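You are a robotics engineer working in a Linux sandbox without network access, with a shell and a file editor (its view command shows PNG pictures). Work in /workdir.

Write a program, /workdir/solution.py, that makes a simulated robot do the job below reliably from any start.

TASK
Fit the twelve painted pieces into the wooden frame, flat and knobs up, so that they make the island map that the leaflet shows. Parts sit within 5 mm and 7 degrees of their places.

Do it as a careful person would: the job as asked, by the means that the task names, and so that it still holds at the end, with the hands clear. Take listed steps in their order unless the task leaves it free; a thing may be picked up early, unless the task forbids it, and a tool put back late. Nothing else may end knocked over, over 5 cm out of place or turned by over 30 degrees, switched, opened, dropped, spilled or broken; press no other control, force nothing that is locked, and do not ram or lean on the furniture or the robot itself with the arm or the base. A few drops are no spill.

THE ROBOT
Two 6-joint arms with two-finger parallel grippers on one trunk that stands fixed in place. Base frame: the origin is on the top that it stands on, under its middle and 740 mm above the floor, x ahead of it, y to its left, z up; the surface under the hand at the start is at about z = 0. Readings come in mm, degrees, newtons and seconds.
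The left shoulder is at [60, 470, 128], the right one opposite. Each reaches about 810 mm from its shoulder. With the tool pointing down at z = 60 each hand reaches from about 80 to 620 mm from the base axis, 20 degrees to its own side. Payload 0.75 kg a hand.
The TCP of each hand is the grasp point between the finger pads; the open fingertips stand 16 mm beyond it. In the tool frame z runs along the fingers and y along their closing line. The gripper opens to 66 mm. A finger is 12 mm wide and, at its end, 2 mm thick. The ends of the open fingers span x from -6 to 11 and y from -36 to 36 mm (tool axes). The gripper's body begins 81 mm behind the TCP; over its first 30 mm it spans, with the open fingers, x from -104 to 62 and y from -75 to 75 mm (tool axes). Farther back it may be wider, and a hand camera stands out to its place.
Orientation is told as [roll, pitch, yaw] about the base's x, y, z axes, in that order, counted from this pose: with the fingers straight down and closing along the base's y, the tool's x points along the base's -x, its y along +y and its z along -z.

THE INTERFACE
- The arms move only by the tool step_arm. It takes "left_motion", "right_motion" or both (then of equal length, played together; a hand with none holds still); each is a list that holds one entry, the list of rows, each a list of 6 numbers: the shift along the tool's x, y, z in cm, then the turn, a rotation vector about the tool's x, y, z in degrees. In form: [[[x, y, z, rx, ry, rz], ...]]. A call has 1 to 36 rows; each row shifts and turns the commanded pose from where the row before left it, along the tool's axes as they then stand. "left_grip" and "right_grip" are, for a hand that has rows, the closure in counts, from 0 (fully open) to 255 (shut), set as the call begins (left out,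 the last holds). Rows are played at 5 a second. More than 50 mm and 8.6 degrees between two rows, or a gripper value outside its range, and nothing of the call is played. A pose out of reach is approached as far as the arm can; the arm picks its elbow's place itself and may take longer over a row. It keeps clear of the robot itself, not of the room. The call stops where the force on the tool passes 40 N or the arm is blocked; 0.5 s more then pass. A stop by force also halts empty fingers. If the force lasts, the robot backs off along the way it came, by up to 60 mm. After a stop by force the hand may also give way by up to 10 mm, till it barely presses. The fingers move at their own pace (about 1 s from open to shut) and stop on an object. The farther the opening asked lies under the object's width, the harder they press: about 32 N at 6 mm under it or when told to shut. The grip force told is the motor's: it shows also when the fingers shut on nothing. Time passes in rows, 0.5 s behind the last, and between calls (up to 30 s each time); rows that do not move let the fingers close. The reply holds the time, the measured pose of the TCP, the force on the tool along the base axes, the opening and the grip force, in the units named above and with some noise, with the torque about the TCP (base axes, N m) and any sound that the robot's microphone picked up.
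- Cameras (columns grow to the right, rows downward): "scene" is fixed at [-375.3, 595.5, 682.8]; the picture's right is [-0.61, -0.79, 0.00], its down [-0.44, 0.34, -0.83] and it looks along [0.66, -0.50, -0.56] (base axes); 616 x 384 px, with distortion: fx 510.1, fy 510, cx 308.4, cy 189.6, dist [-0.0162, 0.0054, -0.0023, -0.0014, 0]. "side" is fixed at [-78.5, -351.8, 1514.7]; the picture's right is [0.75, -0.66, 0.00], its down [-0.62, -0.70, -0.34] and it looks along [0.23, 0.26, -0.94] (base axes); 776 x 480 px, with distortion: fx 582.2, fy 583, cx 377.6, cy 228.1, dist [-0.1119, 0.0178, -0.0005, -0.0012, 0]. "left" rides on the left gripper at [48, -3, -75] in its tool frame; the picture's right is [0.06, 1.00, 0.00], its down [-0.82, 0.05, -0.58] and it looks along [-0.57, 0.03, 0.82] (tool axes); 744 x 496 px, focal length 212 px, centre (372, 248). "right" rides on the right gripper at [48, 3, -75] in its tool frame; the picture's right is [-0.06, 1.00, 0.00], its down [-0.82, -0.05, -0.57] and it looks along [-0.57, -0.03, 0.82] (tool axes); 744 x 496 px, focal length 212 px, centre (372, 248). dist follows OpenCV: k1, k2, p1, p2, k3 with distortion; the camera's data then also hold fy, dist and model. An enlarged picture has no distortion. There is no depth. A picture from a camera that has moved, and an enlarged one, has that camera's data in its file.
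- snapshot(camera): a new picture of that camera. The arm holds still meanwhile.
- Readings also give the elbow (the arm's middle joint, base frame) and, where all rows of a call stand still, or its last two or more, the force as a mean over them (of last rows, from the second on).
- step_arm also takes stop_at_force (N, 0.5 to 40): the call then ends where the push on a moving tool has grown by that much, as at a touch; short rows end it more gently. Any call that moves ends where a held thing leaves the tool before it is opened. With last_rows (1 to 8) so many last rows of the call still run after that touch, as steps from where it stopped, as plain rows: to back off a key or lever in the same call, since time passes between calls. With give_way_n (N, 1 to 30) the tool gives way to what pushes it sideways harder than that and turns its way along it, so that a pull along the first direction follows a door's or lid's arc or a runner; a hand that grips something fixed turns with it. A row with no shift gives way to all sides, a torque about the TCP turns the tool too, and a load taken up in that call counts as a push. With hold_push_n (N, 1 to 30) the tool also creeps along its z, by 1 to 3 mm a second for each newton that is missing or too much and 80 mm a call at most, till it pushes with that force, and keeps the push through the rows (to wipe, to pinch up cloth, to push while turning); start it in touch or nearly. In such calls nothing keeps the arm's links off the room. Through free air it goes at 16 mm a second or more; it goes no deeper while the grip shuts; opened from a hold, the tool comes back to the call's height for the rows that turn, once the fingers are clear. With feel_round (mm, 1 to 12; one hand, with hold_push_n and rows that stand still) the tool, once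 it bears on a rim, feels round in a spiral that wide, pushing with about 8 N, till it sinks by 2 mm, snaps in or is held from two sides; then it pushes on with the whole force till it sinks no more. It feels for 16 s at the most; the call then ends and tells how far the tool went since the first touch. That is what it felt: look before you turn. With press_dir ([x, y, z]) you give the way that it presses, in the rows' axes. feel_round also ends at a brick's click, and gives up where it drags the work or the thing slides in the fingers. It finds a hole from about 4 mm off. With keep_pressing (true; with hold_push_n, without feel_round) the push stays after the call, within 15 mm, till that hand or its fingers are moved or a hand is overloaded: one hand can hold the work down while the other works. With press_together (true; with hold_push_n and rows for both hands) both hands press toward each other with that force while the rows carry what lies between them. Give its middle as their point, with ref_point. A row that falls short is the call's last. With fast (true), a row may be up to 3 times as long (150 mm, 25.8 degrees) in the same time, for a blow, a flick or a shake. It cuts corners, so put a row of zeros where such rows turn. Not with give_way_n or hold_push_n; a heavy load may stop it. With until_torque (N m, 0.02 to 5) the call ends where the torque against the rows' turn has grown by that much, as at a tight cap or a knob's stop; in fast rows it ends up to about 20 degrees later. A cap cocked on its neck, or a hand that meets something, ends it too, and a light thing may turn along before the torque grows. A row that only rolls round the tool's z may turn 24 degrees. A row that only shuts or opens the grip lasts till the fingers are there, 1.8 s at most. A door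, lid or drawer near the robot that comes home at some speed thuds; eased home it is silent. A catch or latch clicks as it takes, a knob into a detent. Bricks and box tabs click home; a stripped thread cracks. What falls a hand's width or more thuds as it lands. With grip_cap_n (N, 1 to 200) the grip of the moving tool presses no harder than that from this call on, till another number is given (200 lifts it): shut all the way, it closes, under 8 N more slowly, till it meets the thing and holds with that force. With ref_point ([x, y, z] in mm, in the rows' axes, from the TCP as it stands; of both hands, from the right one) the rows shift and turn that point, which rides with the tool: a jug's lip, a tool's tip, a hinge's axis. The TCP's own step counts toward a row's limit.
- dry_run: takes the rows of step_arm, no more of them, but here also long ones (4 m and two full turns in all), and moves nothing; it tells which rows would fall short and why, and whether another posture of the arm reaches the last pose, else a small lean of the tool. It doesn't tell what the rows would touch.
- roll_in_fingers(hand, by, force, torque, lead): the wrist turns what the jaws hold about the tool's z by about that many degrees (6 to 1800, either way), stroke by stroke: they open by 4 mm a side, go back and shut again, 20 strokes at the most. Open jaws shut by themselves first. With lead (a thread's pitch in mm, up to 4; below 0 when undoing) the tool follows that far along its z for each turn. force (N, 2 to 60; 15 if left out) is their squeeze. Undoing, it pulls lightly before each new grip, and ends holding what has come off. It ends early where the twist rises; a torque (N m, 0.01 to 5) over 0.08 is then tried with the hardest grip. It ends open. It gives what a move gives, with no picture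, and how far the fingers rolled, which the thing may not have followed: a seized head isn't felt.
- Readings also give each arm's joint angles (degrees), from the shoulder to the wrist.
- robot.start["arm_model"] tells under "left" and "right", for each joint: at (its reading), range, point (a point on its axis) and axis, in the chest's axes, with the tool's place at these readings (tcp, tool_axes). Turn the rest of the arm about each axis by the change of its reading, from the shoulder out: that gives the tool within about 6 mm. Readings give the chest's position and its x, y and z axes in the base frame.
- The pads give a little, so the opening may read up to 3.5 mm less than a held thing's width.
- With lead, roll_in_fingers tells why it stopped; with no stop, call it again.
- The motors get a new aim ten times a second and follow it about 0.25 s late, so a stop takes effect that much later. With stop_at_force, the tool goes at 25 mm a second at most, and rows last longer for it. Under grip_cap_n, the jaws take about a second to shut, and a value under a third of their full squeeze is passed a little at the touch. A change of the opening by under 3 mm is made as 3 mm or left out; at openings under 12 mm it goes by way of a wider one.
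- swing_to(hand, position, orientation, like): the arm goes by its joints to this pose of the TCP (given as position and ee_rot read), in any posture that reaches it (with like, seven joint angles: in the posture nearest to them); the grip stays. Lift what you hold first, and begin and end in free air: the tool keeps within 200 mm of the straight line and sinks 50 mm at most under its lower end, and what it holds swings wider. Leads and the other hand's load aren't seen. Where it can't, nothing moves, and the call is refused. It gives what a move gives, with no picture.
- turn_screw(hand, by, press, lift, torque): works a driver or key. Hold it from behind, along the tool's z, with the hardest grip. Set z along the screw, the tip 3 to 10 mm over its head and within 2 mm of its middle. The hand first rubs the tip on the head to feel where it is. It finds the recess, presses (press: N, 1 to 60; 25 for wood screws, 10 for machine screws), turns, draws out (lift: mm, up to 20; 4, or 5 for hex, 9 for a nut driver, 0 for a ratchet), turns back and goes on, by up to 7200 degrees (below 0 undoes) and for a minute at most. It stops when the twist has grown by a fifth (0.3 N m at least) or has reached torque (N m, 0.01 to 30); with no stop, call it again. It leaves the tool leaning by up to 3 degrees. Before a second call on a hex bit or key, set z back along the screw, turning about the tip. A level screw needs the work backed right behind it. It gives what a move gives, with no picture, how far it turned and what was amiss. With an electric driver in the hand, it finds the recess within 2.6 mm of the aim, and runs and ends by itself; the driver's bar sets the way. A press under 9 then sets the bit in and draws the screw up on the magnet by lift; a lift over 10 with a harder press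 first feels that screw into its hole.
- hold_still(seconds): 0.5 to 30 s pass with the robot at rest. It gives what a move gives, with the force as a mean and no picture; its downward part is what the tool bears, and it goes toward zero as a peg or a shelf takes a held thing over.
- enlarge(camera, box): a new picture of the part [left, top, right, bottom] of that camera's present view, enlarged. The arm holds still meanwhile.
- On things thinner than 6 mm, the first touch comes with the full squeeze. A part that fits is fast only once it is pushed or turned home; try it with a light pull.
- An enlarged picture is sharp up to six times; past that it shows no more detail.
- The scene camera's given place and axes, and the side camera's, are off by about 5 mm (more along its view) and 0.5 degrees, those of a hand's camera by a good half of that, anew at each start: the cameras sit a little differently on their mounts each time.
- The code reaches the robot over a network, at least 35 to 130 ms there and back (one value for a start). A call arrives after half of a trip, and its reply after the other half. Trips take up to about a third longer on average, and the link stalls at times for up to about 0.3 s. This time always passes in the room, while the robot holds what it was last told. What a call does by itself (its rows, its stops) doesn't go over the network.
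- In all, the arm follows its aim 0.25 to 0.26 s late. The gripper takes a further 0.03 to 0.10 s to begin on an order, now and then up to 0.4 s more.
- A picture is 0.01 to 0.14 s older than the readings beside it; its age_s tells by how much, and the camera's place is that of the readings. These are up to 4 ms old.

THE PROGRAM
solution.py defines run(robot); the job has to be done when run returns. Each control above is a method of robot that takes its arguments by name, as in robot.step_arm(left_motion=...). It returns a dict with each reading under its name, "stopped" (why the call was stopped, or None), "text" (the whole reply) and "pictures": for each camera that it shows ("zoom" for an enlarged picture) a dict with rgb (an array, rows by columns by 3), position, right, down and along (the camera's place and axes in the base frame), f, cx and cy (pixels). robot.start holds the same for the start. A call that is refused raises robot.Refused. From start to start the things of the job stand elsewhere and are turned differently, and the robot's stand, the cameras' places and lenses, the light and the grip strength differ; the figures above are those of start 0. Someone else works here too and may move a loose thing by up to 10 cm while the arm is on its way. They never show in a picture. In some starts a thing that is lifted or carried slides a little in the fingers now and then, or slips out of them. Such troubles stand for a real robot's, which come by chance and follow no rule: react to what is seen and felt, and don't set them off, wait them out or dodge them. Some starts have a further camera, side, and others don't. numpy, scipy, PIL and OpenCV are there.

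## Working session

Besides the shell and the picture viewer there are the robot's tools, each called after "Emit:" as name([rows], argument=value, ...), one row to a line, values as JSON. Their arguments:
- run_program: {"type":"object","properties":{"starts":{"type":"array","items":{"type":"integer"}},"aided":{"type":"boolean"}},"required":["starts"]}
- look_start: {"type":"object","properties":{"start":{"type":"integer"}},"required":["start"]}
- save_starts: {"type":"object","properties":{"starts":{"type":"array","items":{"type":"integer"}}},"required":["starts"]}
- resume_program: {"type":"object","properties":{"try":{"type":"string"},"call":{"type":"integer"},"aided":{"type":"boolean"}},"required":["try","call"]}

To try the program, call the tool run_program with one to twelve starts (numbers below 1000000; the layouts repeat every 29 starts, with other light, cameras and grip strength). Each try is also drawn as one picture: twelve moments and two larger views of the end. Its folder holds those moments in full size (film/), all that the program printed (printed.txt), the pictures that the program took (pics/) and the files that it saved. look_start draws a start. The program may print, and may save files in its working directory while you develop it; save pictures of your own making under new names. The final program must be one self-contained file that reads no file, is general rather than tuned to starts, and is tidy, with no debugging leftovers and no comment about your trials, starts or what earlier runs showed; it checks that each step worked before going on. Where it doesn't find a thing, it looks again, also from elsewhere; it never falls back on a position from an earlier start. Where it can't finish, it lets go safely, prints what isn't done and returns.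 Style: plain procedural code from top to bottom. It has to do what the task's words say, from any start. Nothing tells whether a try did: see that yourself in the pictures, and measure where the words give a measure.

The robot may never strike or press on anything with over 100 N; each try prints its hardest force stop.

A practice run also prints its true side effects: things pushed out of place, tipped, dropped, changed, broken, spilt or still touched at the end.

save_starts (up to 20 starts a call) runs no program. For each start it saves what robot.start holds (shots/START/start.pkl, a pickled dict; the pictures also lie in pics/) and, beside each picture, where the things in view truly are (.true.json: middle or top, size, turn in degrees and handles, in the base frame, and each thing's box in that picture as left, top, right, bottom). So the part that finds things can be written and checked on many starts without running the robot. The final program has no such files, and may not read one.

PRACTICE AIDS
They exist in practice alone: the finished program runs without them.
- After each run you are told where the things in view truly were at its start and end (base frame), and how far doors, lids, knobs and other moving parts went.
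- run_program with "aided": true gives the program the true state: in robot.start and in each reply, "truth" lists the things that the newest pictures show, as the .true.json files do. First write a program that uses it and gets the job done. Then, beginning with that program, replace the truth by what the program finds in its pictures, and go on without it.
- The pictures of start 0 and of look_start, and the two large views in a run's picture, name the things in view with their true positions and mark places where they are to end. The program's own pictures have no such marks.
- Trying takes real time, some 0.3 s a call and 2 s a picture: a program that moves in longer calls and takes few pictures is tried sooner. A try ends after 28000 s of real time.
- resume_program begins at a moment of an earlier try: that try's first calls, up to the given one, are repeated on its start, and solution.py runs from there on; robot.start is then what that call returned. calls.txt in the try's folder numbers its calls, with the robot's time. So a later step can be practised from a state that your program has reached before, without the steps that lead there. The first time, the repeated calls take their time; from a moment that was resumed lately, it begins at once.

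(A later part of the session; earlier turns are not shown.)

```bash
cd /workdir && ls -la . dev runs | head -100 && cat dev/a_head.py
```

```text
.:
total 80
drwxr-xr-x  8 agent agent  4096 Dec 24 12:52 .
drwxr-xr-x 22 root  root   4096 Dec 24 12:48 ..
drwxr-xr-x  2 agent agent  4096 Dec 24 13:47 dev
drwxr-xr-x  2 agent agent  4096 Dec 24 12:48 pics
drwxr-xr-x 11 agent agent  4096 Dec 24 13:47 runs
drwxr-xr-x 31 agent agent  4096 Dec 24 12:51 shots
-rw-r--r--  1 agent agent 47553 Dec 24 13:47 solution.py
drwxr-xr-x  3 agent agent  4096 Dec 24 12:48 start0
drwxr-xr-x  2 agent agent  4096 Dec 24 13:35 view

dev:
total 33700
drwxr-xr-x 2 agent agent     4096 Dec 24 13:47 .
drwxr-xr-x 8 agent agent     4096 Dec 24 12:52 ..
-rw-r--r-- 1 agent agent    10686 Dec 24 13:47 a_head.py
-rw-r--r-- 1 agent agent     1207 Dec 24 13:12 an2.py
-rw-r--r-- 1 agent agent      642 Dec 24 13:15 an4.py
-rw-r--r-- 1 agent agent     1041 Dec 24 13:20 an5.py
-rw-r--r-- 1 agent agent      687 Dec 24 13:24 an6.py
-rw-r--r-- 1 agent agent    11273 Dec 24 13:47 b_arm.py
-rw-r--r-- 1 agent agent     2378 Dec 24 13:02 ba1.py
-rw-r--r-- 1 agent agent     3214 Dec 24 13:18 ba2.py
-rw-r--r-- 1 agent agent     1944 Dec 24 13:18 ba3.py
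-rw-r--r-- 1 agent agent      425 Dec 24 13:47 build.py
-rw-r--r-- 1 agent agent     7650 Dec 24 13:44 c_see.py
-rw-r--r-- 1 agent agent    44303 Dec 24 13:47 clean.py
-rw-r--r-- 1 agent agent     1806 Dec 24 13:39 cmap.py
-rw-r--r-- 1 agent agent      796 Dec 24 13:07 col.py
-rw-r--r-- 1 agent agent    10239 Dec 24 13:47 d_find.py
-rw-r--r-- 1 agent agent      519 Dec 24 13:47 e_job.py
-rw-r--r-- 1 agent agent     2809 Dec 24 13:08 fr1.py
-rw-r--r-- 1 agent agent     1209 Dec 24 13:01 geo.py
-rw-r--r-- 1 agent agent     1452 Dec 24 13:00 leaf.py
-rw-r--r-- 1 agent agent      793 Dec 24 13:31 lf2.py
-rw-r--r-- 1 agent agent     3429 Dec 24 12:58 lib0.py
-rw-r--r-- 1 agent agent      833 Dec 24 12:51 mont.py
-rw-r--r-- 1 agent agent 15116672 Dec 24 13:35 mosaic.npy
-rw-r--r-- 1 agent agent      959 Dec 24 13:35 mosaic.py
-rw-r--r-- 1 agent agent   300026 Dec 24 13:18 obs1.pkl
-rw-r--r-- 1 agent agent 10428969 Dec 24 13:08 obs2.pkl
-rw-r--r-- 1 agent agent  8432552 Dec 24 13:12 obs3.pkl
-rw-r--r-- 1 agent agent      801 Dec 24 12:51 ov.py
-rw-r--r-- 1 agent agent     3941 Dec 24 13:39 paint.txt
-rw-r--r-- 1 agent agent     3941 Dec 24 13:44 paint2.txt
-rw-r--r-- 1 agent agent     1205 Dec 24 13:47 replay.py
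-rw-r--r-- 1 agent agent      320 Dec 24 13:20 seeds.npy
-rw-r--r-- 1 agent agent      320 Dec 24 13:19 seeds2.npy
-rw-r--r-- 1 agent agent     1582 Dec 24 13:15 show.py
-rw-r--r-- 1 agent agent     3256 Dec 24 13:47 tail.py
-rw-r--r-- 1 agent agent     1000 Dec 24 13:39 tips.py
-rw-r--r-- 1 agent agent     1087 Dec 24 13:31 truth.py
-rw-r--r-- 1 agent agent     1996 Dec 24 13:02 vis0.py
-rw-r--r-- 1 agent agent     2361 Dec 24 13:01 voro.py

runs:
total 44
drwxr-xr-x 11 agent agent 4096 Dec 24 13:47 .
drwxr-xr-x  8 agent agent 4096 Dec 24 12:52 ..
drwxr-xr-x  3 agent agent 4096 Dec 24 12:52 003_start26
drwxr-xr-x  4 agent agent 4096 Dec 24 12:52 004_start0
drwxr-xr-x  4 agent agent 4096 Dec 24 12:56 005_start0
drwxr-xr-x  4 agent agent 4096 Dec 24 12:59 006_start0
drwxr-xr-x  4 agent agent 4096 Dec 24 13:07 007_start0
drwxr-xr-x  4 agent agent 4096 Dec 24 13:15 008_start1
drwxr-xr-x  4 agent agent 4096 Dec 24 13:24 009_start3
drwxr-xr-x  4 agent agent 4096 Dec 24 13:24 009_start9
drwxr-xr-x  4 agent agent 4096 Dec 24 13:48 010_start0
"""Fit the twelve pieces of the island map into their wooden frame.

The hand cameras find the frame, the leaflet and the pieces. Each piece is taken by its knob,
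measured in the fingers, lowered into its gap and slid against its neighbours, row by row as
the leaflet shows.

Lengths are in mm, angles in degrees, and poses are 4 x 4 matrices. The frame's axes run along
the map (x to its right, y to its top) from the middle of its underside. A piece has the same
axes, from the point of its underside below the knob.
"""
from itertools import product
from types import SimpleNamespace

import cv2
import numpy as np
from numpy.linalg import inv, norm
from scipy.ndimage import gaussian_filter1d
from scipy.optimize import least_squares
from scipy.spatial.transform import Rotation

# The leaflet's map, one letter to CELL mm, and each letter's colour as log(R/G) and log(B/G)
# against the table top.
CELL = 3.0
MAP = """
@MAP@
""".split()
PAINT = {
    "~": (-0.56, 0.34), "-": (-0.35, 0.22), "o": (-0.57, 0.54),    # sea, shallows, lake
    ".": (0.04, -0.24), ",": (-0.20, -0.65), "=": (0.13, -0.62),   # sand, grass, field
    "^": (-0.53, -0.24), "A": (0.11, 0.04), "*": (-0.05, 0.13),    # forest, rock, white
    "r": (0.86, -0.28), "p": (0.36, 0.59),                         # red, purple
}
# The map is cut midway between these points, one to a piece: far row first, left to right.
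SEEDS = np.array([
    (-84.16, 58.04), (-32.93, 46.94), (21.02, 62.95), (79.98, 51.95),
    (-88.15, 1.97), (-28.92, -5.98), (36.00, 12.99), (88.06, -8.95),
    (-74.14, -55.05), (-17.94, -62.09), (30.97, -40.10), (82.03, -63.09),
])
MAP_HALF = np.array([108.0, 81.0])
WOOD_INSET, PAINT_INSET = 0.42, 0.75      # of a piece's body and of its paint from the cut
THICKNESS = 8.0
FRAME_HALF = np.array([124.5, 97.5])
RIM_WIDTH, RIM_TOP, FLOOR = 16.0, 24.0, 16.0
WALL_BEHIND_FRAME = 390.0
LEAFLET_HALF_WIDTH, LEAFLET_HEIGHT, LEAFLET_LEAN = 210.0, 265.0, 30.0
LEAFLET_MAPS = ((133.5, 69.0, 0.49, 0.49), (-5.0, 77.0, 0.49, 0.42))   # middle and scale

SHOULDER = np.array([60.0, 470.0, 128.0])
UPPER_ARM, FOREARM, HAND = 305.9, 300.0, 200.0
REACH = 596.0
# Joints: azimuth, upper arm's rise, elbow's bend, forearm's roll, wrist's pitch, tool's spin.
JOINT_RANGE = np.array([(-165, 11, 0, -100, 12, -168), (165, 175, 160, 100, 122, 168)])
# How far a joint's command has to lead it, going down and going up, to overcome its friction.
FRICTION = np.array([(-0.25, -0.5, -0.6, -0.3, -0.3, -0.3), (0.25, 1.25, 0.65, 0.3, 0.3, 0.3)])
FINGERTIP = np.array([8.0, 33.7, 16.0])   # the open finger's corner that its camera sees
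HAND_BOXES = (
    ((-22, 22), (-75, 75), (-111, -81)),    # rail
    ((-18, 18), (-50, 50), (-81, -60)),     # roots of the fingers
    ((22, 64), (-14, 14), (-95, -68)),      # camera
    ((-104, -22), (-28, 28), (-111, -81)),  # bracket
    ((-130, -50), (-28, 28), (-155, -105)),
    ((-40, 35), (-35, 35), (-200, -111)),   # wrist
)
WIDE, AJAR, SHUT = 0, 125, 255            # grip counts
MARGIN = 10.0                             # kept between the arm and anything tall
CARRY_HEIGHT = 60.0                       # of a carried piece's underside
APPROACH = 60.0                           # the hand looks at a piece from this far back
PACKING = 0.011                           # the places shrink by this much toward the top left


class Trouble(Exception):
    """A step did not work out as it should."""


# ---------------------------------------------------------------- poses

def pose(turn, place):
    result = np.eye(4)
    result[:3, :3], result[:3, 3] = turn, place
    return result


def shift(x=0.0, y=0.0, z=0.0):
    return pose(np.eye(3), (x, y, z))


def turned(axes, angles):
    return pose(Rotation.from_euler(axes, angles, degrees=True).as_matrix(), 0)


def planar(x, y, yaw, z=0.0):
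    return shift(x, y, z) @ turned("Z", yaw)


def twist(change):
    """The pose that a shift and a rotation vector make."""
    return pose(Rotation.from_rotvec(change[3:], degrees=True).as_matrix(), change[:3])


def untwist(frame):
    return np.r_[frame[:3, 3], Rotation.from_matrix(frame[:3, :3]).as_rotvec(degrees=True)]


def apply(frame, points):
    return np.asarray(points) @ frame[:3, :3].T + frame[:3, 3]


def heading(frame):
    return np.degrees(np.arctan2(frame[1, 0] - frame[0, 1], frame[0, 0] + frame[1, 1]))


def tilt(frame):
    return np.degrees(np.arccos(min(1.0, frame[2, 2])))


def levelled(frame, z):
    return planar(frame[0, 3], frame[1, 3], heading(frame), z)


def downward(yaw, pitch=0.0):
    """The tool pointing down; a positive pitch swings the fingers away from the camera's side."""
    return turned("ZY", (yaw, 180 - pitch))


def raised(points, z):
    return np.concatenate([points, np.full(points.shape[:-1] + (1,), z)], axis=-1)


# ---------------------------------------------------------------- shapes of the puzzle

def rectangle(half):
    return np.array([(-1, -1), (1, -1), (1, 1), (-1, 1)]) * half


def cut_normal(index, other):
    across = SEEDS[other] - SEEDS[index]
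    return across / norm(across)


def cell_outline(index, inset):
    """The corners of one piece on the map, counter-clockwise."""
    corners = rectangle(MAP_HALF - inset)
    for other in set(range(len(SEEDS))) - {index}:
        beyond = (corners - (SEEDS[index] + SEEDS[other]) / 2) @ cut_normal(index, other) + inset
        kept = []
        for a, b, at_a, at_b in zip(corners, np.roll(corners, -1, 0), beyond, np.roll(beyond, -1)):
            if at_a <= 0:
                kept.append(a)
            if at_a * at_b < 0:
                kept.append(a + (b - a) * at_a / (at_a - at_b))
        corners = np.array(kept)
    return corners


def side_normals(corners):
    sides = np.roll(corners, -1, 0) - corners
    return sides[:, ::-1] * (1, -1) / norm(sides, axis=1, keepdims=True)


def outside_by(corners, points):
    """How far points lie outside a convex outline; negative inside it."""
    return ((points[..., None, :] - corners) * side_normals(corners)).sum(-1).max(-1)


def outline_points(corners, end_gap):
    """Points 1 mm apart along an outline, short of its corners, and their outward normals."""
    points, normals = [], []
    for a, b, normal in zip(corners, np.roll(corners, -1, 0), side_normals(corners)):
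        for along in np.arange(end_gap, norm(b - a) - end_gap):
            points.append(a + (b - a) * along / norm(b - a))
            normals.append(normal)
    return np.array(points), np.array(normals)


def letters_at(points):
    cells = ((points * (1, -1) + MAP_HALF) // CELL).astype(int)
    cells = np.clip(cells, 0, (len(MAP[0]) - 1, len(MAP) - 1))
    return np.array([list(row) for row in MAP])[cells[..., 1], cells[..., 0]]


def paint_at(points):
    letters = letters_at(points)
    colours = np.zeros(letters.shape + (3,))
    for letter, colour in PAINT.items():
        colours[letters == letter, :2] = colour
    return colours


def grid(xs, ys):
    return np.stack(np.meshgrid(xs, ys), axis=-1)


def centred_grid(half_x, half_y):
    return grid(*(CELL * np.arange(-(half // CELL), half // CELL + 1) for half in (half_x, half_y)))


def make_pattern(colours, weights):
    """A kernel whose correlation with colour_layers is 1 less the relative squared error."""
    weights = weights[..., None]
    kernel = np.concatenate([2 * weights * colours, -weights], axis=-1)
    return (kernel / (weights * colours ** 2).sum()).astype(np.float32)


def piece_pattern(knob, outline, yaw):
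    points = centred_grid(48, 48) @ turned("Z", yaw)[:2, :2]
    outside = outside_by(outline, points)
    weights = np.select([norm(points, axis=-1) < 9, outside < 0, outside < 6], [0.0, 1.0, 0.5])
    return make_pattern(paint_at(points + knob) * (outside < 0)[..., None], weights)


def frame_pattern(yaw):
    points = centred_grid(165, 165) @ turned("Z", yaw)[:2, :2]
    outside = outside_by(rectangle(FRAME_HALF), points)
    on_rim = (outside < 0) & (outside > -RIM_WIDTH)
    weights = np.select([outside < -RIM_WIDTH, outside < 0, outside < 20], [0.0, 1.0, 0.6])
    return make_pattern(on_rim[..., None] * np.array([0.25, -0.1, -0.2]), weights)


def leaflet_pattern():
    """The leaflet's lowest 135 mm, where it shows the finished map twice."""
    points = centred_grid(LEAFLET_HALF_WIDTH, 66) + (0, 69)
    colours = np.zeros(points.shape[:2] + (3,))
    for x, y, *scale in LEAFLET_MAPS:
        on_map = (points - (x, y)) / scale
        inside = outside_by(rectangle(MAP_HALF), on_map) < 0
        colours[inside] = 0.8 * paint_at(on_map[inside])
    return make_pattern(colours, 1.0 * (points[..., 0] > -72))


def make_marks(points, z, normals, contrasts, skyline=False):
    """Marks are points on a body's level edges, one to a row. The columns hold the point, the
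    edge's normal, the mix of colours that falls along the normal, and whether the edge counts
    only while the wall below it is out of sight."""
    contrasts = np.broadcast_to(contrasts, (len(points), 3))
    contrasts = contrasts / norm(contrasts, axis=1, keepdims=True)
    return np.c_[raised(points, z), raised(normals, 0), contrasts, np.full(len(points), skyline)]


def moved_marks(frame, marks):
    return np.c_[apply(frame, marks[:, :3]), marks[:, 3:6] @ frame[:3, :3].T, marks[:, 6:]]


def rim_marks():
    outer, outward = outline_points(rectangle(FRAME_HALF), 4)
    inner, into_rim = outline_points(rectangle(FRAME_HALF - RIM_WIDTH), 6)
    return make_marks(np.r_[outer, inner], RIM_TOP, np.r_[outward, -into_rim], (0.4, -1, 0), True)


def make_piece(index):
    cut = cell_outline(index, WOOD_INSET)
    moments = cv2.moments(cut.astype(np.float32))
    knob = np.array([moments["m10"], moments["m01"]]) / moments["m00"]
    points, normals = outline_points(cell_outline(index, PAINT_INSET), 2.5)
    letters = letters_at(points - normals)
    blue, green = np.isin(letters, list("~-o")), np.isin(letters, list(",^.="))
    contrasts = np.where(blue[:, None], (-1, 1, 0), (-1, 2, -1))
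    return SimpleNamespace(
        index=index, name=f"piece {index % 4 + 1} of row {index // 4 + 1}",
        knob=knob, outline=cut - knob,
        patterns={yaw: piece_pattern(knob, cut - knob, yaw) for yaw in range(0, 360, 8)},
        edge_marks=make_marks(points - knob, THICKNESS, normals, contrasts)[blue | green],
        paint_marks=None,   # edges within the painting, taken from the first close look
        pose=None,          # where it was last seen lying loose
        seat=None,          # its pose in the frame, once it is fitted
    )


def all_marks(piece):
    if piece.paint_marks is None:
        return piece.edge_marks
    return np.r_[piece.edge_marks, piece.paint_marks]
```

```bash
cd /workdir && cat dev/b_arm.py
```

```text
# ---------------------------------------------------------------- the arm's geometry

def forward(arm, joints):
    azimuth, rise, bend, roll, pitch, spin = joints
    return (shift(*arm.shoulder) @ turned("ZY", (azimuth, -rise)) @ shift(UPPER_ARM)
            @ turned("Y", bend) @ shift(FOREARM) @ turned("XYX", (roll, pitch, spin))
            @ shift(HAND) @ turned("Y", 90))


def inverse(arm, tool):
    x, y, z = apply(tool, (0, 0, -HAND)) - arm.shoulder
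    cosine = (x * x + y * y + z * z - UPPER_ARM ** 2 - FOREARM ** 2) / (2 * UPPER_ARM * FOREARM)
    bend = np.arccos(np.clip(cosine, -1, 1))
    rise = np.arctan2(z, np.hypot(x, y)) + np.arctan2(
        FOREARM * np.sin(bend), UPPER_ARM + FOREARM * np.cos(bend))
    azimuth, rise, bend = np.degrees([np.arctan2(y, x), rise, bend])
    wrist = turned("ZY", (azimuth, bend - rise)).T @ tool @ turned("Y", -90)
    return np.r_[azimuth, rise, bend, Rotation.from_matrix(wrist[:3, :3]).as_euler("XYX", True)]


def tool_pose(arm, joints=None):
    """Where the tool truly is when the joints read so; by default, now."""
    joints = arm.joints if joints is None else joints
    return shift(*arm.base_error) @ forward(arm, joints + arm.joint_error)


def joints_for(arm, tool):
    return inverse(arm, shift(*-arm.base_error) @ tool) - arm.joint_error


def read_tool(reply, side):
    turn = turned("xyz", reply[side + "_ee_rot"]) @ downward(0)
    return shift(*reply[side + "_position"]) @ turn


def camera_pose(shot):
    axes = np.column_stack([shot["right"], shot["down"], shot["along"]])
    return pose(Rotation.from_matrix(axes).as_matrix(), shot["position"])


def make_arm(start, side, sign):
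    tool, shot = read_tool(start, side), start["pictures"][side]
    arm = SimpleNamespace(
        side=side, sign=sign, shoulder=SHOULDER * (1, sign, 1),
        command=tool, lead=FRICTION.copy(), gap=start[side + "_finger_gap"],
        joint_error=np.zeros(6), base_error=np.zeros(3),
        mount=inv(tool) @ camera_pose(shot),     # the camera's pose in the tool's axes
        tint=np.ones(3),                         # the table's colour in this camera
        sightings=[], fingertips=None,           # what its calibration rests on
        piece=None, hold=None,                   # what it holds, and its pose in the tool's axes
    )
    arm.joints, arm.given_mount = inverse(arm, tool), arm.mount
    return arm


def box_points(box):
    spans = (np.linspace(low, high, int((high - low) // 30) + 2) for low, high in box)
    return list(product(*spans))


HAND_POINTS = np.concatenate([box_points(box) for box in HAND_BOXES])


def leaflet_distance(job, points):
    x, y, z = apply(inv(job.leaflet), points).T
    lean = np.radians(LEAFLET_LEAN)
    faces = np.array([np.abs(x) - LEAFLET_HALF_WIDTH, z * np.sin(lean) - y * np.cos(lean)])
    return np.maximum(norm(np.maximum(faces, 0), axis=0), z - LEAFLET_HEIGHT)


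def clearance(job, arm, tool):
    """How far the arm keeps from tall things, itself and its limits; MARGIN is enough."""
    joints, wrist = joints_for(arm, tool), apply(tool, (0, 0, -HAND))
    to_limits = min(REACH - norm(wrist - arm.shoulder),
                    np.min([joints - JOINT_RANGE[0], JOINT_RANGE[1] - joints]))
    upper_arm = apply(turned("ZY", (joints[0], -joints[1])), (1, 0, 0))
    hand = apply(tool, HAND_POINTS)
    forearm = np.linspace(wrist, arm.shoulder + UPPER_ARM * upper_arm, 8)
    points = np.vstack([hand, forearm, apply(tool, (0, 0, 20))])
    radii = np.r_[np.zeros(len(hand)), np.full(len(forearm), 45), 38]
    x, y, z = points.T
    near = hand - arm.shoulder
    gaps = [np.hypot(x, y) - np.where(z < 70, 45, 28) - radii,        # the pole
            job.wall - x - radii,
            hand[:, 2] - 35,                                          # knobs on the table
            np.maximum(norm(near[:, :2], axis=1) - 62, near[:, 2] - 40),
            norm(np.cross(near, upper_arm), axis=1) - 45]
    if job.leaflet is not None:
        gaps.append(leaflet_distance(job, points) - radii)
    return min(MARGIN + to_limits, *(gap.min() for gap in gaps))


def straight_path(arm, start, end):
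    """Poses from start to end along a line; the tool turns the way that its joint allows."""
    ends = []
    for tool in (start, end):
        joints = joints_for(arm, tool)
        yaw = joints[0] - joints[5]
        ends.append(np.r_[tool[:3, 3], untwist(tool @ downward(yaw).T)[3:], yaw])
    change = ends[1] - ends[0]
    count = int(max(norm(change[:3]) / 25, norm(change[3:]) / 6)) + 1
    return [shift(*at[:3]) @ twist(np.r_[0, 0, 0, at[3:6]]) @ downward(at[6])
            for at in np.linspace(*ends, count + 1)[1:]]


def route(job, arm, start, end):
    """A clear path between two poses in free air: straight, or by way of open ground."""
    margin = min(MARGIN, clearance(job, arm, start), clearance(job, arm, end)) - 3
    height = max(start[2, 3], end[2, 3])
    hubs = [np.array([x, y * arm.sign, height]) for x, y in
            ((200, 150), (260, 260), (340, 380), (460, 420), (140, 230), (300, 60))]
    known = {}

    def leg(a, b):
        key = (a.tobytes(), b.tobytes())
        if key not in known:
            path = straight_path(arm, a, b)
            clear = all(clearance(job, arm, tool) >= margin for tool in path[:-1])
            known[key] = path if clear else None
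        return known[key]

    def length(stops):
        return sum(norm(a[:3, 3] - b[:3, 3]) + 30 for a, b in zip(stops, stops[1:]))

    firsts = [[]] + [[pose(start[:3, :3], hub)] for hub in hubs]
    lasts = [[]] + [[pose(end[:3, :3], hub)] for hub in hubs]
    for stops in sorted(([start, *a, *b, end] for a in firsts for b in lasts), key=length):
        if all(leg(a, b) for a, b in zip(stops, stops[1:])):
            return [tool for a, b in zip(stops, stops[1:]) for tool in leg(a, b)]
    raise Trouble(f"no clear way for the {arm.side} arm")


# ---------------------------------------------------------------- moving

def take_reading(arm, reply):
    arm.joints = inverse(arm, read_tool(reply, arm.side))
    arm.gap = reply[arm.side + "_finger_gap"]


def play(job, arm, commands, grip=None):
    """Send commanded poses as rows, splitting those that are too long."""
    rows = []
    for command in commands:
        change = untwist(inv(arm.command) @ command)
        for left in range(int(max(norm(change[:3]) / 48, norm(change[3:]) / 8.4)) + 1, 0, -1):
            row = untwist(inv(arm.command) @ command) / left
            arm.command = arm.command @ twist(row)
            rows.append((row / (10, 10, 10, 1, 1, 1)).tolist())
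    for first in range(0, len(rows), 36):
        order = {arm.side + "_motion": [rows[first:first + 36]]}
        if grip is not None:
            order[arm.side + "_grip"] = grip
        reply = job.robot.step_arm(**order)
        take_reading(arm, reply)
        if reply["stopped"]:
            arm.command = read_tool(reply, arm.side)
            raise Trouble(f"the {arm.side} arm was stopped: {reply['stopped']}")


def rest(job, arm, grip=None):
    play(job, arm, [arm.command], grip)


def drive(job, arm, path, grip=None):
    """Follow a path of joint readings, with each command leading by the joint's friction."""
    steps = np.diff([arm.joints, *path], axis=0)
    leads = np.select([steps < 0, steps > 0], list(arm.lead), arm.lead.mean(axis=0))
    play(job, arm, [forward(arm, joints) for joints in path + leads], grip)


def move_straight(job, arm, goal, grip=None):
    path = straight_path(arm, tool_pose(arm), goal)
    drive(job, arm, [joints_for(arm, tool) for tool in path], grip)


def travel(job, arm, goal, grip=None):
    path = route(job, arm, tool_pose(arm), goal)
    drive(job, arm, [joints_for(arm, tool) for tool in path], grip)


def nudge(job, arm, change):
    """A small move of some joints, which also shows how far their commands have to lead."""
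    before = arm.joints
    drive(job, arm, [before + change])
    for joint in np.flatnonzero(change):
        way = np.sign(change[joint])
        short = np.clip(change[joint] - (arm.joints - before)[joint], -0.4, 0.4)
        stuck = (arm.joints - before)[joint] * way < 0.03
        lead = arm.lead[int(way > 0)]
        lead[joint] += 0.6 * short + (0.03 * way if stuck else 0)
    arm.lead = np.clip(arm.lead, FRICTION - 0.7, FRICTION + 0.7)


def miss_of(arm, goal, tool):
    """Shift of the fingertips and turn, in base axes, that would take a tool pose to the goal."""
    return np.r_[apply(goal, (0, 0, 20)) - apply(tool, (0, 0, 20)), untwist(goal @ inv(tool))[3:]]


def jacobian(arm):
    tool = tool_pose(arm)
    return np.column_stack([100 * miss_of(arm, tool_pose(arm, arm.joints + step), tool)
                            for step in np.eye(6) / 100])


def settle(job, arm, goal, slack, above=0.0, tries=25):
    """Bring the tool to where a sink by the shoulder alone, of about `above`, ends within
    `slack` of the goal. Waist, elbow and spin do the fine work, as they stick the least."""
    for _ in range(tries):
        slopes = jacobian(arm)
        miss = miss_of(arm, goal, tool_pose(arm))
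        height = miss[2] + above
        miss -= slopes[:, 1] * miss[2] / slopes[2, 1]
        off = np.array([norm(miss[:2]) / slack, abs(miss[5]) / slack, norm(miss[3:5]) / 1.0])
        if off.max() < 1 and abs(height) < 1.5:
            return True
        change, working, met = np.zeros(6), [0, 1, 2, 5], [0, 1, 2, 5]
        change[working] = np.linalg.solve(slopes[met][:, working], miss[met])
        if norm((miss - slopes @ change)[3:5]) > 0.9:
            change = np.linalg.solve(slopes, miss)
        change[1] += height / slopes[2, 1]
        effects = np.abs(change) * np.maximum(norm(slopes[:2], axis=0), np.abs(slopes[5]))
        needless = effects < 0.45 * slack
        needless[1] = abs(change[1] * slopes[2, 1]) < 1.2
        nudge(job, arm, np.where(needless, 0, change))
    return False


def sink(job, arm, z, slack=0.8):
    """Lower the tool to this height by the shoulder alone; returns how far it stays above."""
    lead = arm.lead.copy()
    for _ in range(4):
        above = tool_pose(arm)[2, 3] - z
        if above < slack:
            break
        nudge(job, arm, -np.eye(6)[1] * above / jacobian(arm)[2, 1])
    arm.lead = lead
    return tool_pose(arm)[2, 3] - z


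def park(job, arm):
    tool = tool_pose(arm)
    goal = shift(310, 440 * arm.sign, 215) @ downward(-10 * arm.sign)
    if norm(goal[:3, 3] - tool[:3, 3]) > 30:
        travel(job, arm, goal)


def turn_to(job, arm):
    """Give this arm the middle of the table."""
    for other in job.arms:
        if other is not arm:
            park(job, other)


def vantage(job, arm, target, distance, yaw, pitches=(0, 15, 30, 45)):
    """The pose nearest to this yaw from which the camera sees the target clear of the fingers."""
    sight = np.array([-0.1, 0, 0.995])
    target_in_tool = arm.mount[:3, 3] + distance * sight
    options = product(range(-180, 180, 15), enumerate(pitches))
    for turn, (_, pitch) in sorted(options, key=lambda o: abs(o[0]) + 40 * o[1][0]):
        tool = shift(*target) @ downward(yaw + turn, pitch) @ shift(*-target_in_tool)
        if tool[2, 3] > 85 and clearance(job, arm, tool) > MARGIN + 8:
            return tool
    return None
```

```bash
cd /workdir && cat dev/c_see.py dev/d_find.py
```

```text
# ---------------------------------------------------------------- pictures

def project(picture, points):
    local = apply(inv(picture.camera), points)
    return local[..., :2] / np.maximum(local[..., 2:], 1.0) * picture.focal + picture.centre


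def blank_out(picture, corners):
    cv2.fillPoly(picture.rgb, [np.round(corners).astype(np.int32)], (np.nan,) * 3)


def take_picture(job, arm, box=None):
    """A picture from the hand, with the table's colour as 1 and the fingers blanked out."""
    if box is None:
        reply = job.robot.snapshot(camera=arm.side)
    else:
        reply = job.robot.enlarge(camera=arm.side, box=[int(edge) for edge in box])
    shot = next(iter(reply["pictures"].values()))
    tool, half = tool_pose(arm), arm.gap / 2
    picture = SimpleNamespace(
        raw=shot["rgb"], rgb=(shot["rgb"] / arm.tint).astype(np.float32), camera=tool @ arm.mount,
        focal=shot["f"], centre=np.array([shot["cx"], shot["cy"]]) - 0.5)
    finger = np.array([(-140, half - 2), (11, half - 2), (11, half + 5), (-10, half + 115),
                       (-10, 400), (-900, 400)])
    fingers = raised(np.r_[finger, finger[::-1] * (1, -1)], FINGERTIP[2])
    blank_out(picture, project(picture, apply(tool, fingers)))
    return picture


def look(job, arm, close_to=None):
    """The whole view and an enlarged one, of a piece's place or else of the middle."""
    rest(job, arm)
    whole = take_picture(job, arm)
    middle, half = np.array([372, 150]), 110
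    if close_to is not None:
        middle = project(whole, close_to[:3, 3])
        half = np.clip(52 * whole.focal / apply(inv(whole.camera), close_to[:3, 3])[2], 42, 110)
    half = np.array([1.5 * half, half])
    middle = np.clip(middle, half, np.array(whole.rgb.shape[1::-1]) - half)
    return [whole, take_picture(job, arm, np.r_[middle - half, middle + half])]


def sample(picture, points):
    """The colours at a two-dimensional array of points; NaN where they are out of sight."""
    return cv2.remap(picture.rgb, project(picture, points).astype(np.float32), None,
                     cv2.INTER_LINEAR, borderValue=(np.nan,) * 3)


def colour_layers(picture, plane, points):
    """Two hues, the shade against the surroundings, and their sum of squares, over a grid."""
    colours = np.mean([sample(picture, apply(plane, raised(points + corner, 0)))
                       for corner in rectangle(CELL / 4)], axis=0)
    red, green, blue = np.moveaxis(np.log(colours + 0.04), -1, 0)
    seen = np.isfinite(green).astype(np.float32)
    around = cv2.blur(np.nan_to_num(green), (25, 25)) / (cv2.blur(seen, (25, 25)) + 1e-6)
    layers = np.nan_to_num([red - green, blue - green, np.clip(green - around, -0.5, 0.5) / 2])
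    return np.dstack([*layers, (layers ** 2).sum(axis=0)]).astype(np.float32)


def best_match(layers, points, patterns):
    """Score and pose on the plane of the best of these patterns, which are keyed by yaw."""
    best = (-np.inf, None)
    for yaw, pattern in patterns.items():
        _, score, _, (column, row) = cv2.minMaxLoc(cv2.matchTemplate(layers, pattern, cv2.TM_CCORR))
        if score > best[0]:
            x, y = points[row + pattern.shape[0] // 2, column + pattern.shape[1] // 2]
            best = (score, planar(x, y, yaw))
    return best


def edge_offsets(picture, marks, body, reach):
    """For each mark: how far along its normal the picture shows the edge, whether the mark is
    in sight, whether an edge was found, and a pixel's size there."""
    points, normals = marks[:, :3], marks[:, 3:6]
    pixel = np.maximum(apply(inv(picture.camera) @ body, points)[:, 2], 1) / picture.focal
    spacing = np.maximum(reach / 8, pixel / 2)
    steps = spacing[:, None] * np.arange(-11, 12)
    colours = sample(picture, apply(body, points[:, None] + steps[..., None] * normals[:, None]))
    profile = (colours * marks[:, None, 6:9]).sum(-1) / (colours.mean(axis=(1, 2))[:, None] + 0.05)
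    eye = apply(inv(body), picture.camera[:3, 3])
    walled = (marks[:, 9] > 0) & (((eye - points) * normals).sum(-1) > 0)
    in_sight = np.isfinite(profile).all(axis=1) & ~walled
    fall = -gaussian_filter1d(np.nan_to_num(profile), 1.5, axis=1, order=1, mode="nearest")
    rows, peak = np.arange(len(marks)), fall[:, 3:-3].argmax(axis=1) + 3
    before, at, after = (fall[rows, peak + step] for step in (-1, 0, 1))
    found = in_sight & (at > 0.012) & (at >= before) & (at >= after)
    between = 0.5 * (before - after) / np.minimum(before - 2 * at + after, -1e-9)
    return steps[rows, peak] + np.clip(between, -1, 1) * spacing, in_sight, found, pixel


def fit(pictures, marks, body, spread, reaches):
    """Refine a body's pose until its marks lie on edges, searching less far in each round.
    `spread` is how far the first guess may be off in each of the body's six freedoms."""
    guess, prior = body, np.diag(1 / np.maximum(spread, 1e-3) ** 2.0)
    for reach in reaches:
        slopes, offsets, weights, in_sight = [], [], [], 0
        for picture in pictures:
            offset, seen, found, pixel = edge_offsets(picture, marks, body, reach)
            points, normals = marks[found, :3], marks[found, 3:6]
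            rays = points - apply(inv(body), picture.camera[:3, 3])
            pulls = normals - np.outer((normals * rays).sum(-1) / rays[:, 2], (0, 0, 1))
            slopes.append(np.c_[pulls, np.radians(np.cross(points, pulls))])
            offsets.append(offset[found])
            weights.append(1 / (0.5 + (2 * pixel[found]) ** 2))
            in_sight += seen.sum()
        slopes, offsets, weights = map(np.concatenate, (slopes, offsets, weights))
        change, drift = np.zeros(6), untwist(inv(guess) @ body)
        for _ in range(6):
            trust = weights / (1 + ((offsets - slopes @ change) / (reach / 3)) ** 2) ** 2
            information = (slopes.T * trust) @ slopes + prior
            change = np.linalg.solve(information, (slopes.T * trust) @ offsets - prior @ drift)
        body = body @ twist(change)
    agreeing = np.sum(np.abs(offsets - slopes @ change) < 0.4)
    return SimpleNamespace(pose=body, covariance=inv(information), count=agreeing,
                           share=agreeing / max(in_sight, 1))


def learn_paint_marks(picture, piece, body):
    """Marks on the sharp edges within a piece's painting, from a close picture of it."""
    step = 0.25
    points = grid(*[np.arange(-45, 45, step)] * 2)
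    colours = sample(picture, apply(body, raised(points, THICKNESS)))
    eye = apply(inv(body), picture.camera[:3, 3])
    knob_top = -eye[:2] * 20 / (eye[2] - 28)
    usable = outside_by(piece.outline, points) < -2.5
    for part in np.linspace(0, 1, 5):
        usable &= norm(points - part * knob_top, axis=-1) > 10.5
    usable &= cv2.erode(np.isfinite(colours[..., 0]).astype(np.uint8), np.ones((15, 15))) > 0
    colours = cv2.GaussianBlur(np.nan_to_num(colours), (0, 0), 1.2)
    slopes = np.stack(np.gradient(colours, axis=(1, 0)), axis=-1)
    slopes /= colours.mean(axis=-1)[..., None, None] + 0.05
    strength = norm(slopes, axis=(2, 3))
    crest = usable & (strength > 0.04) & (strength >= cv2.dilate(strength, np.ones((1, 5)))) | \
        usable & (strength > 0.04) & (strength >= cv2.dilate(strength, np.ones((5, 1))))
    _, spaced = np.unique(np.floor(points[crest]), axis=0, return_index=True)
    contrasts, _, normals = np.linalg.svd(slopes[crest][spaced])
    marks = make_marks(points[crest][spaced], THICKNESS, normals[:, 0], -contrasts[..., 0])
    offsets, _, found, _ = edge_offsets(picture, marks, body, 0.7)
    marks[:, :3] += offsets[:, None] * marks[:, 3:6]
    return marks[found & (np.abs(offsets) < 0.3)]


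# ---------------------------------------------------------------- the frame and the calibration

def measure_tint(job, arm):
    """The table's colour in this camera, from the table below the parked hand."""
    picture = take_picture(job, arm)
    table = raised(grid(np.arange(190, 380, 4), np.arange(200, 520, 4) * arm.sign), 0)
    arm.tint = arm.tint * np.nanmedian(sample(picture, table), axis=(0, 1))


def match_frame(picture):
    points = grid(np.arange(-60, 680, CELL), np.arange(-450, 450, CELL))
    layers = colour_layers(picture, shift(z=RIM_TOP), points)
    return best_match(layers, points, {yaw: frame_pattern(yaw) for yaw in range(-120, -59, 3)})


def sight_frame(pictures, guess):
    """The frame's pose from its rim alone and a rough guess, or None."""
    seen = fit(pictures, rim_marks(), guess, np.array([30, 30, 20, 5, 5, 5]), (14, 9, 5, 2.5, 1.2))
    return seen if seen.share > 0.7 and seen.count > 150 else None


def find_frame(job, arm):
    """Search the table for the frame; its rough place goes to job.frame."""
    for x, y, distance in ((290, 50, 400), (290, -20, 420), (200, 30, 380), (380, 60, 380)):
        view = vantage(job, arm, (x, y * arm.sign, RIM_TOP), distance, -90 * arm.sign, (15, 30))
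        if view is None:
            continue
        travel(job, arm, view, WIDE)
        pictures = look(job, arm)
        seen = sight_frame(pictures, match_frame(pictures[0])[1])
        if seen:
            job.frame = levelled(seen.pose, 0)
            return pictures, seen
    raise Trouble(f"the {arm.side} hand does not see the frame")


def find_fingertips(arm, pictures):
    """The directions in which the camera sees the corners of the open fingers."""
    picture, rays = pictures[0], []
    bright = np.max([cv2.blur(each.raw / arm.tint, (3, 3)).mean(axis=-1) for each in pictures], 0)
    for side in (-1, 1):
        corner = apply(inv(arm.given_mount), FINGERTIP * (1, side, 1))
        half = int(0.11 * picture.focal)
        first = (corner[:2] / corner[2] * picture.focal + picture.centre - half).astype(int)
        window = bright[first[1]:first[1] + 2 * half, first[0]:first[0] + 2 * half]
        rows, columns = np.nonzero(window < np.percentile(window, (3, 70)).mean())
        tip = np.argmax(-0.83 * rows - 0.55 * side * columns)
        rays.append((first + (columns[tip], rows[tip]) - picture.centre) / picture.focal)
    arm.fingertips = np.array(rays)


def add_sighting(job, arm, picture, seen):
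    """Refit both arms' joint offsets and camera mounts to all sightings of the frame."""
    covariance = seen.covariance + np.diag([0.3, 0.3, 0.3, 0.1, 0.1, 0.1]) ** 2
    arm.sightings.append((arm.joints, inv(seen.pose) @ picture.camera,
                          inv(np.linalg.cholesky(covariance))))
    spread = np.repeat([2.5, 2.5, 2.0, 3.5, 0.4], 3)

    def residuals(unknowns):
        job.frame, found = planar(*unknowns[-3:]), []
        for each, errors in zip(job.arms, unknowns[:-3].reshape(2, -1)):
            each.joint_error, each.base_error = errors[:6], errors[6:9]
            each.mount = each.given_mount @ twist(errors[9:])
            found.append(errors / spread)
            for joints, camera, weight in each.sightings:
                frame = tool_pose(each, joints) @ each.mount @ inv(camera)
                found.append(weight @ untwist(inv(frame) @ job.frame))
            if each.fingertips is not None:
                tips = apply(inv(each.mount), FINGERTIP * [(1, -1, 1), (1, 1, 1)])
                found.append((tips[:, :2] / tips[:, 2:] - each.fingertips).ravel() / 0.004)
        return np.concatenate(found)

    first = np.r_[job.errors, job.frame[:2, 3], heading(job.frame)]
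    best = least_squares(residuals, first, loss="soft_l1", f_scale=2, max_nfev=20).x
    job.errors = best[:-3]
    residuals(best)


def calibrate(job, arm):
    """Look at the frame in several postures, to learn where the hand and its camera truly are."""
    turn_to(job, arm)
    pictures, seen = find_frame(job, arm)
    add_sighting(job, arm, pictures[0], seen)
    job.wall, job.leaflet = job.frame[0, 3] + WALL_BEHIND_FRAME, job.frame @ shift(y=115)
    close_ups = [pictures[1]]
    for x, y, distance, yaw in ((60, 0, 250, 0), (85, -55, 170, 120), (85, 55, 160, 200),
                                (20, -60, 190, -110), (10, 60, 170, -40), (70, -50, 150, 40)):
        target = apply(job.frame, (-x * arm.sign, y, RIM_TOP))
        view = vantage(job, arm, target, distance, -yaw * arm.sign)
        if view is None:
            continue
        travel(job, arm, view)
        pictures = look(job, arm)
        close_ups.append(pictures[1])
        find_fingertips(arm, close_ups)
        seen = sight_frame(pictures, job.frame)
        if seen:
            add_sighting(job, arm, pictures[0], seen)
    if len(arm.sightings) < 4:
        raise Trouble(f"the {arm.side} hand saw too little of the frame")


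def find_leaflet(job, arm):
    """Find the leaflet by its pictures of the map, so as to keep clear of it."""
    turn_to(job, arm)
    pattern, points = {0: leaflet_pattern()}, centred_grid(380, 66) + (0, 69)
    for aside, distance in ((30, 330), (110, 380), (-40, 380)):
        target = apply(job.frame, (-aside * arm.sign, 190, 60))
        view = vantage(job, arm, target, distance, heading(job.frame) + 90, (30, 45))
        if view is None:
            continue
        travel(job, arm, view)
        rest(job, arm)
        picture, found = take_picture(job, arm), []
        for behind, yaw in product(range(100, 260, 6), range(-12, 13, 2)):
            foot = job.frame @ planar(0, behind, yaw)
            layers = colour_layers(picture, foot @ turned("X", 90 - LEAFLET_LEAN), points)
            score, place = best_match(layers, points, pattern)
            found.append((score, foot @ shift(place[0, 3])))
        score, foot = max(found, key=lambda each: each[0])
        if score > 0.3:
            job.leaflet = foot
            return
    raise Trouble("the leaflet is not in sight")


# ---------------------------------------------------------------- finding pieces

def ground_at(job, point):
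    """The height at which a piece would lie here."""
    outside = outside_by(rectangle(FRAME_HALF), apply(inv(job.frame), point)[:2])
    return FLOOR if outside < 0 else 0.0


def fit_piece(pictures, piece, guess, spread, reach):
    """A piece's pose from a guess that is within `reach`, or None if the marks do not agree."""
    rough = fit(pictures, piece.edge_marks, guess, spread, (reach, 0.7 * reach, 0.45 * reach))
    seen = fit(pictures, all_marks(piece), rough.pose, spread, (1.6, 1.0, 0.7))
    return seen if seen.share > 0.6 and seen.count > 40 else None


def fit_loose(job, pictures, piece, guess):
    """The pose of a piece that lies about, flat if the pictures allow it."""
    flat = fit_piece(pictures, piece, guess, np.array([8, 8, 6, 0.5, 0.5, 10]), 6)
    if flat and flat.share > 0.85:
        return flat
    leaning = fit_piece(pictures, piece, guess, np.array([8, 8, 12, 15, 15, 10]), 6)
    return leaning if leaning and (not flat or leaning.share > flat.share + 0.05) else flat


def candidates(job, picture, wanted):
    """(score, piece, pose) for the wanted pieces on each patch of paint, the best first."""
    points = grid(np.arange(-170, job.wall + 60, CELL), np.arange(-780, 780, CELL))
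    layers = colour_layers(picture, shift(z=THICKNESS), points)
    eye = picture.camera[:3, 3]
    painted = (layers[..., 0] < -0.12) & (layers[..., 3] > 0.1)
    painted &= norm(points - eye[:2], axis=-1) < 1.6 * eye[2]
    patches = cv2.morphologyEx(painted.astype(np.uint8), cv2.MORPH_CLOSE, np.ones((5, 5)))
    found = []
    for left, top, width, height, area in cv2.connectedComponentsWithStats(patches)[2][1:]:
        middle = raised(points[top + height // 2, left + width // 2], THICKNESS)
        if area < 50 or leaflet_distance(job, np.linspace(eye, middle, 30)).min() <= 0:
            continue
        window = np.s_[max(top - 17, 0):top + height + 17, max(left - 17, 0):left + width + 17]
        if min(layers[window].shape[:2]) < 34:
            continue
        for piece in wanted:
            score, place = best_match(layers[window], points[window], piece.patterns)
            top_middle = raised(place[:2, 3], THICKNESS)
            z = ground_at(job, top_middle)
            x, y, _ = top_middle + (eye - top_middle) * z / (eye[2] - THICKNESS)
            if score > 0.35:
                found.append((score, piece, planar(x, y, heading(place), z)))
    return sorted(found, key=lambda each: -each[0])


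def spot_pieces(job, arm, wanted):
    """Note where the wanted pieces lie that the hand's camera sees from here."""
    rest(job, arm)
    wanted, taken = list(wanted), []
    for _, piece, guess in candidates(job, take_picture(job, arm), wanted):
        if piece.pose is not None or sum(norm(guess[:2, 3] - at) < 30 for at in taken) > 1:
            continue
        seen = fit_loose(job, look(job, arm, guess)[1:], piece, guess)
        taken += [guess[:2, 3]] * (2 if seen else 1)
        if seen:
            piece.pose = seen.pose


def missing(job):
    return [piece for piece in job.pieces if piece.pose is None and piece.seat is None]


def survey(job, near=None):
    """Look for the missing pieces: around a place first, then all over the table, and then
    all over it again from other sides."""
    views = [] if near is None else [(near[0], near[1], 280, 0), (near[0], near[1], 240, 90)]
    for sign in (1, -1) if job.arms[0].joints[0] < -30 else (-1, 1):
        views += [(x, y * sign, 320, 0) for x, y in
                  ((150, 60), (40, 260), (175, 320), (315, 340), (455, 360), (590, 390))]
    for sign in (-1, 1):
        views += [(x, y * sign, 300, 90) for x, y in
                  ((480, 560), (240, 560), (480, 420), (230, 380), (480, 280), (150, 220), (260, 70))]
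    for x, y, distance, yaw in views:
        if not missing(job):
            return
        arm = job.arms[0] if y > 0 else job.arms[1]
        view = vantage(job, arm, (x, y, 0), distance, -yaw * arm.sign)
        if view is not None:
            turn_to(job, arm)
            travel(job, arm, view, WIDE)
            spot_pieces(job, arm, missing(job))
```

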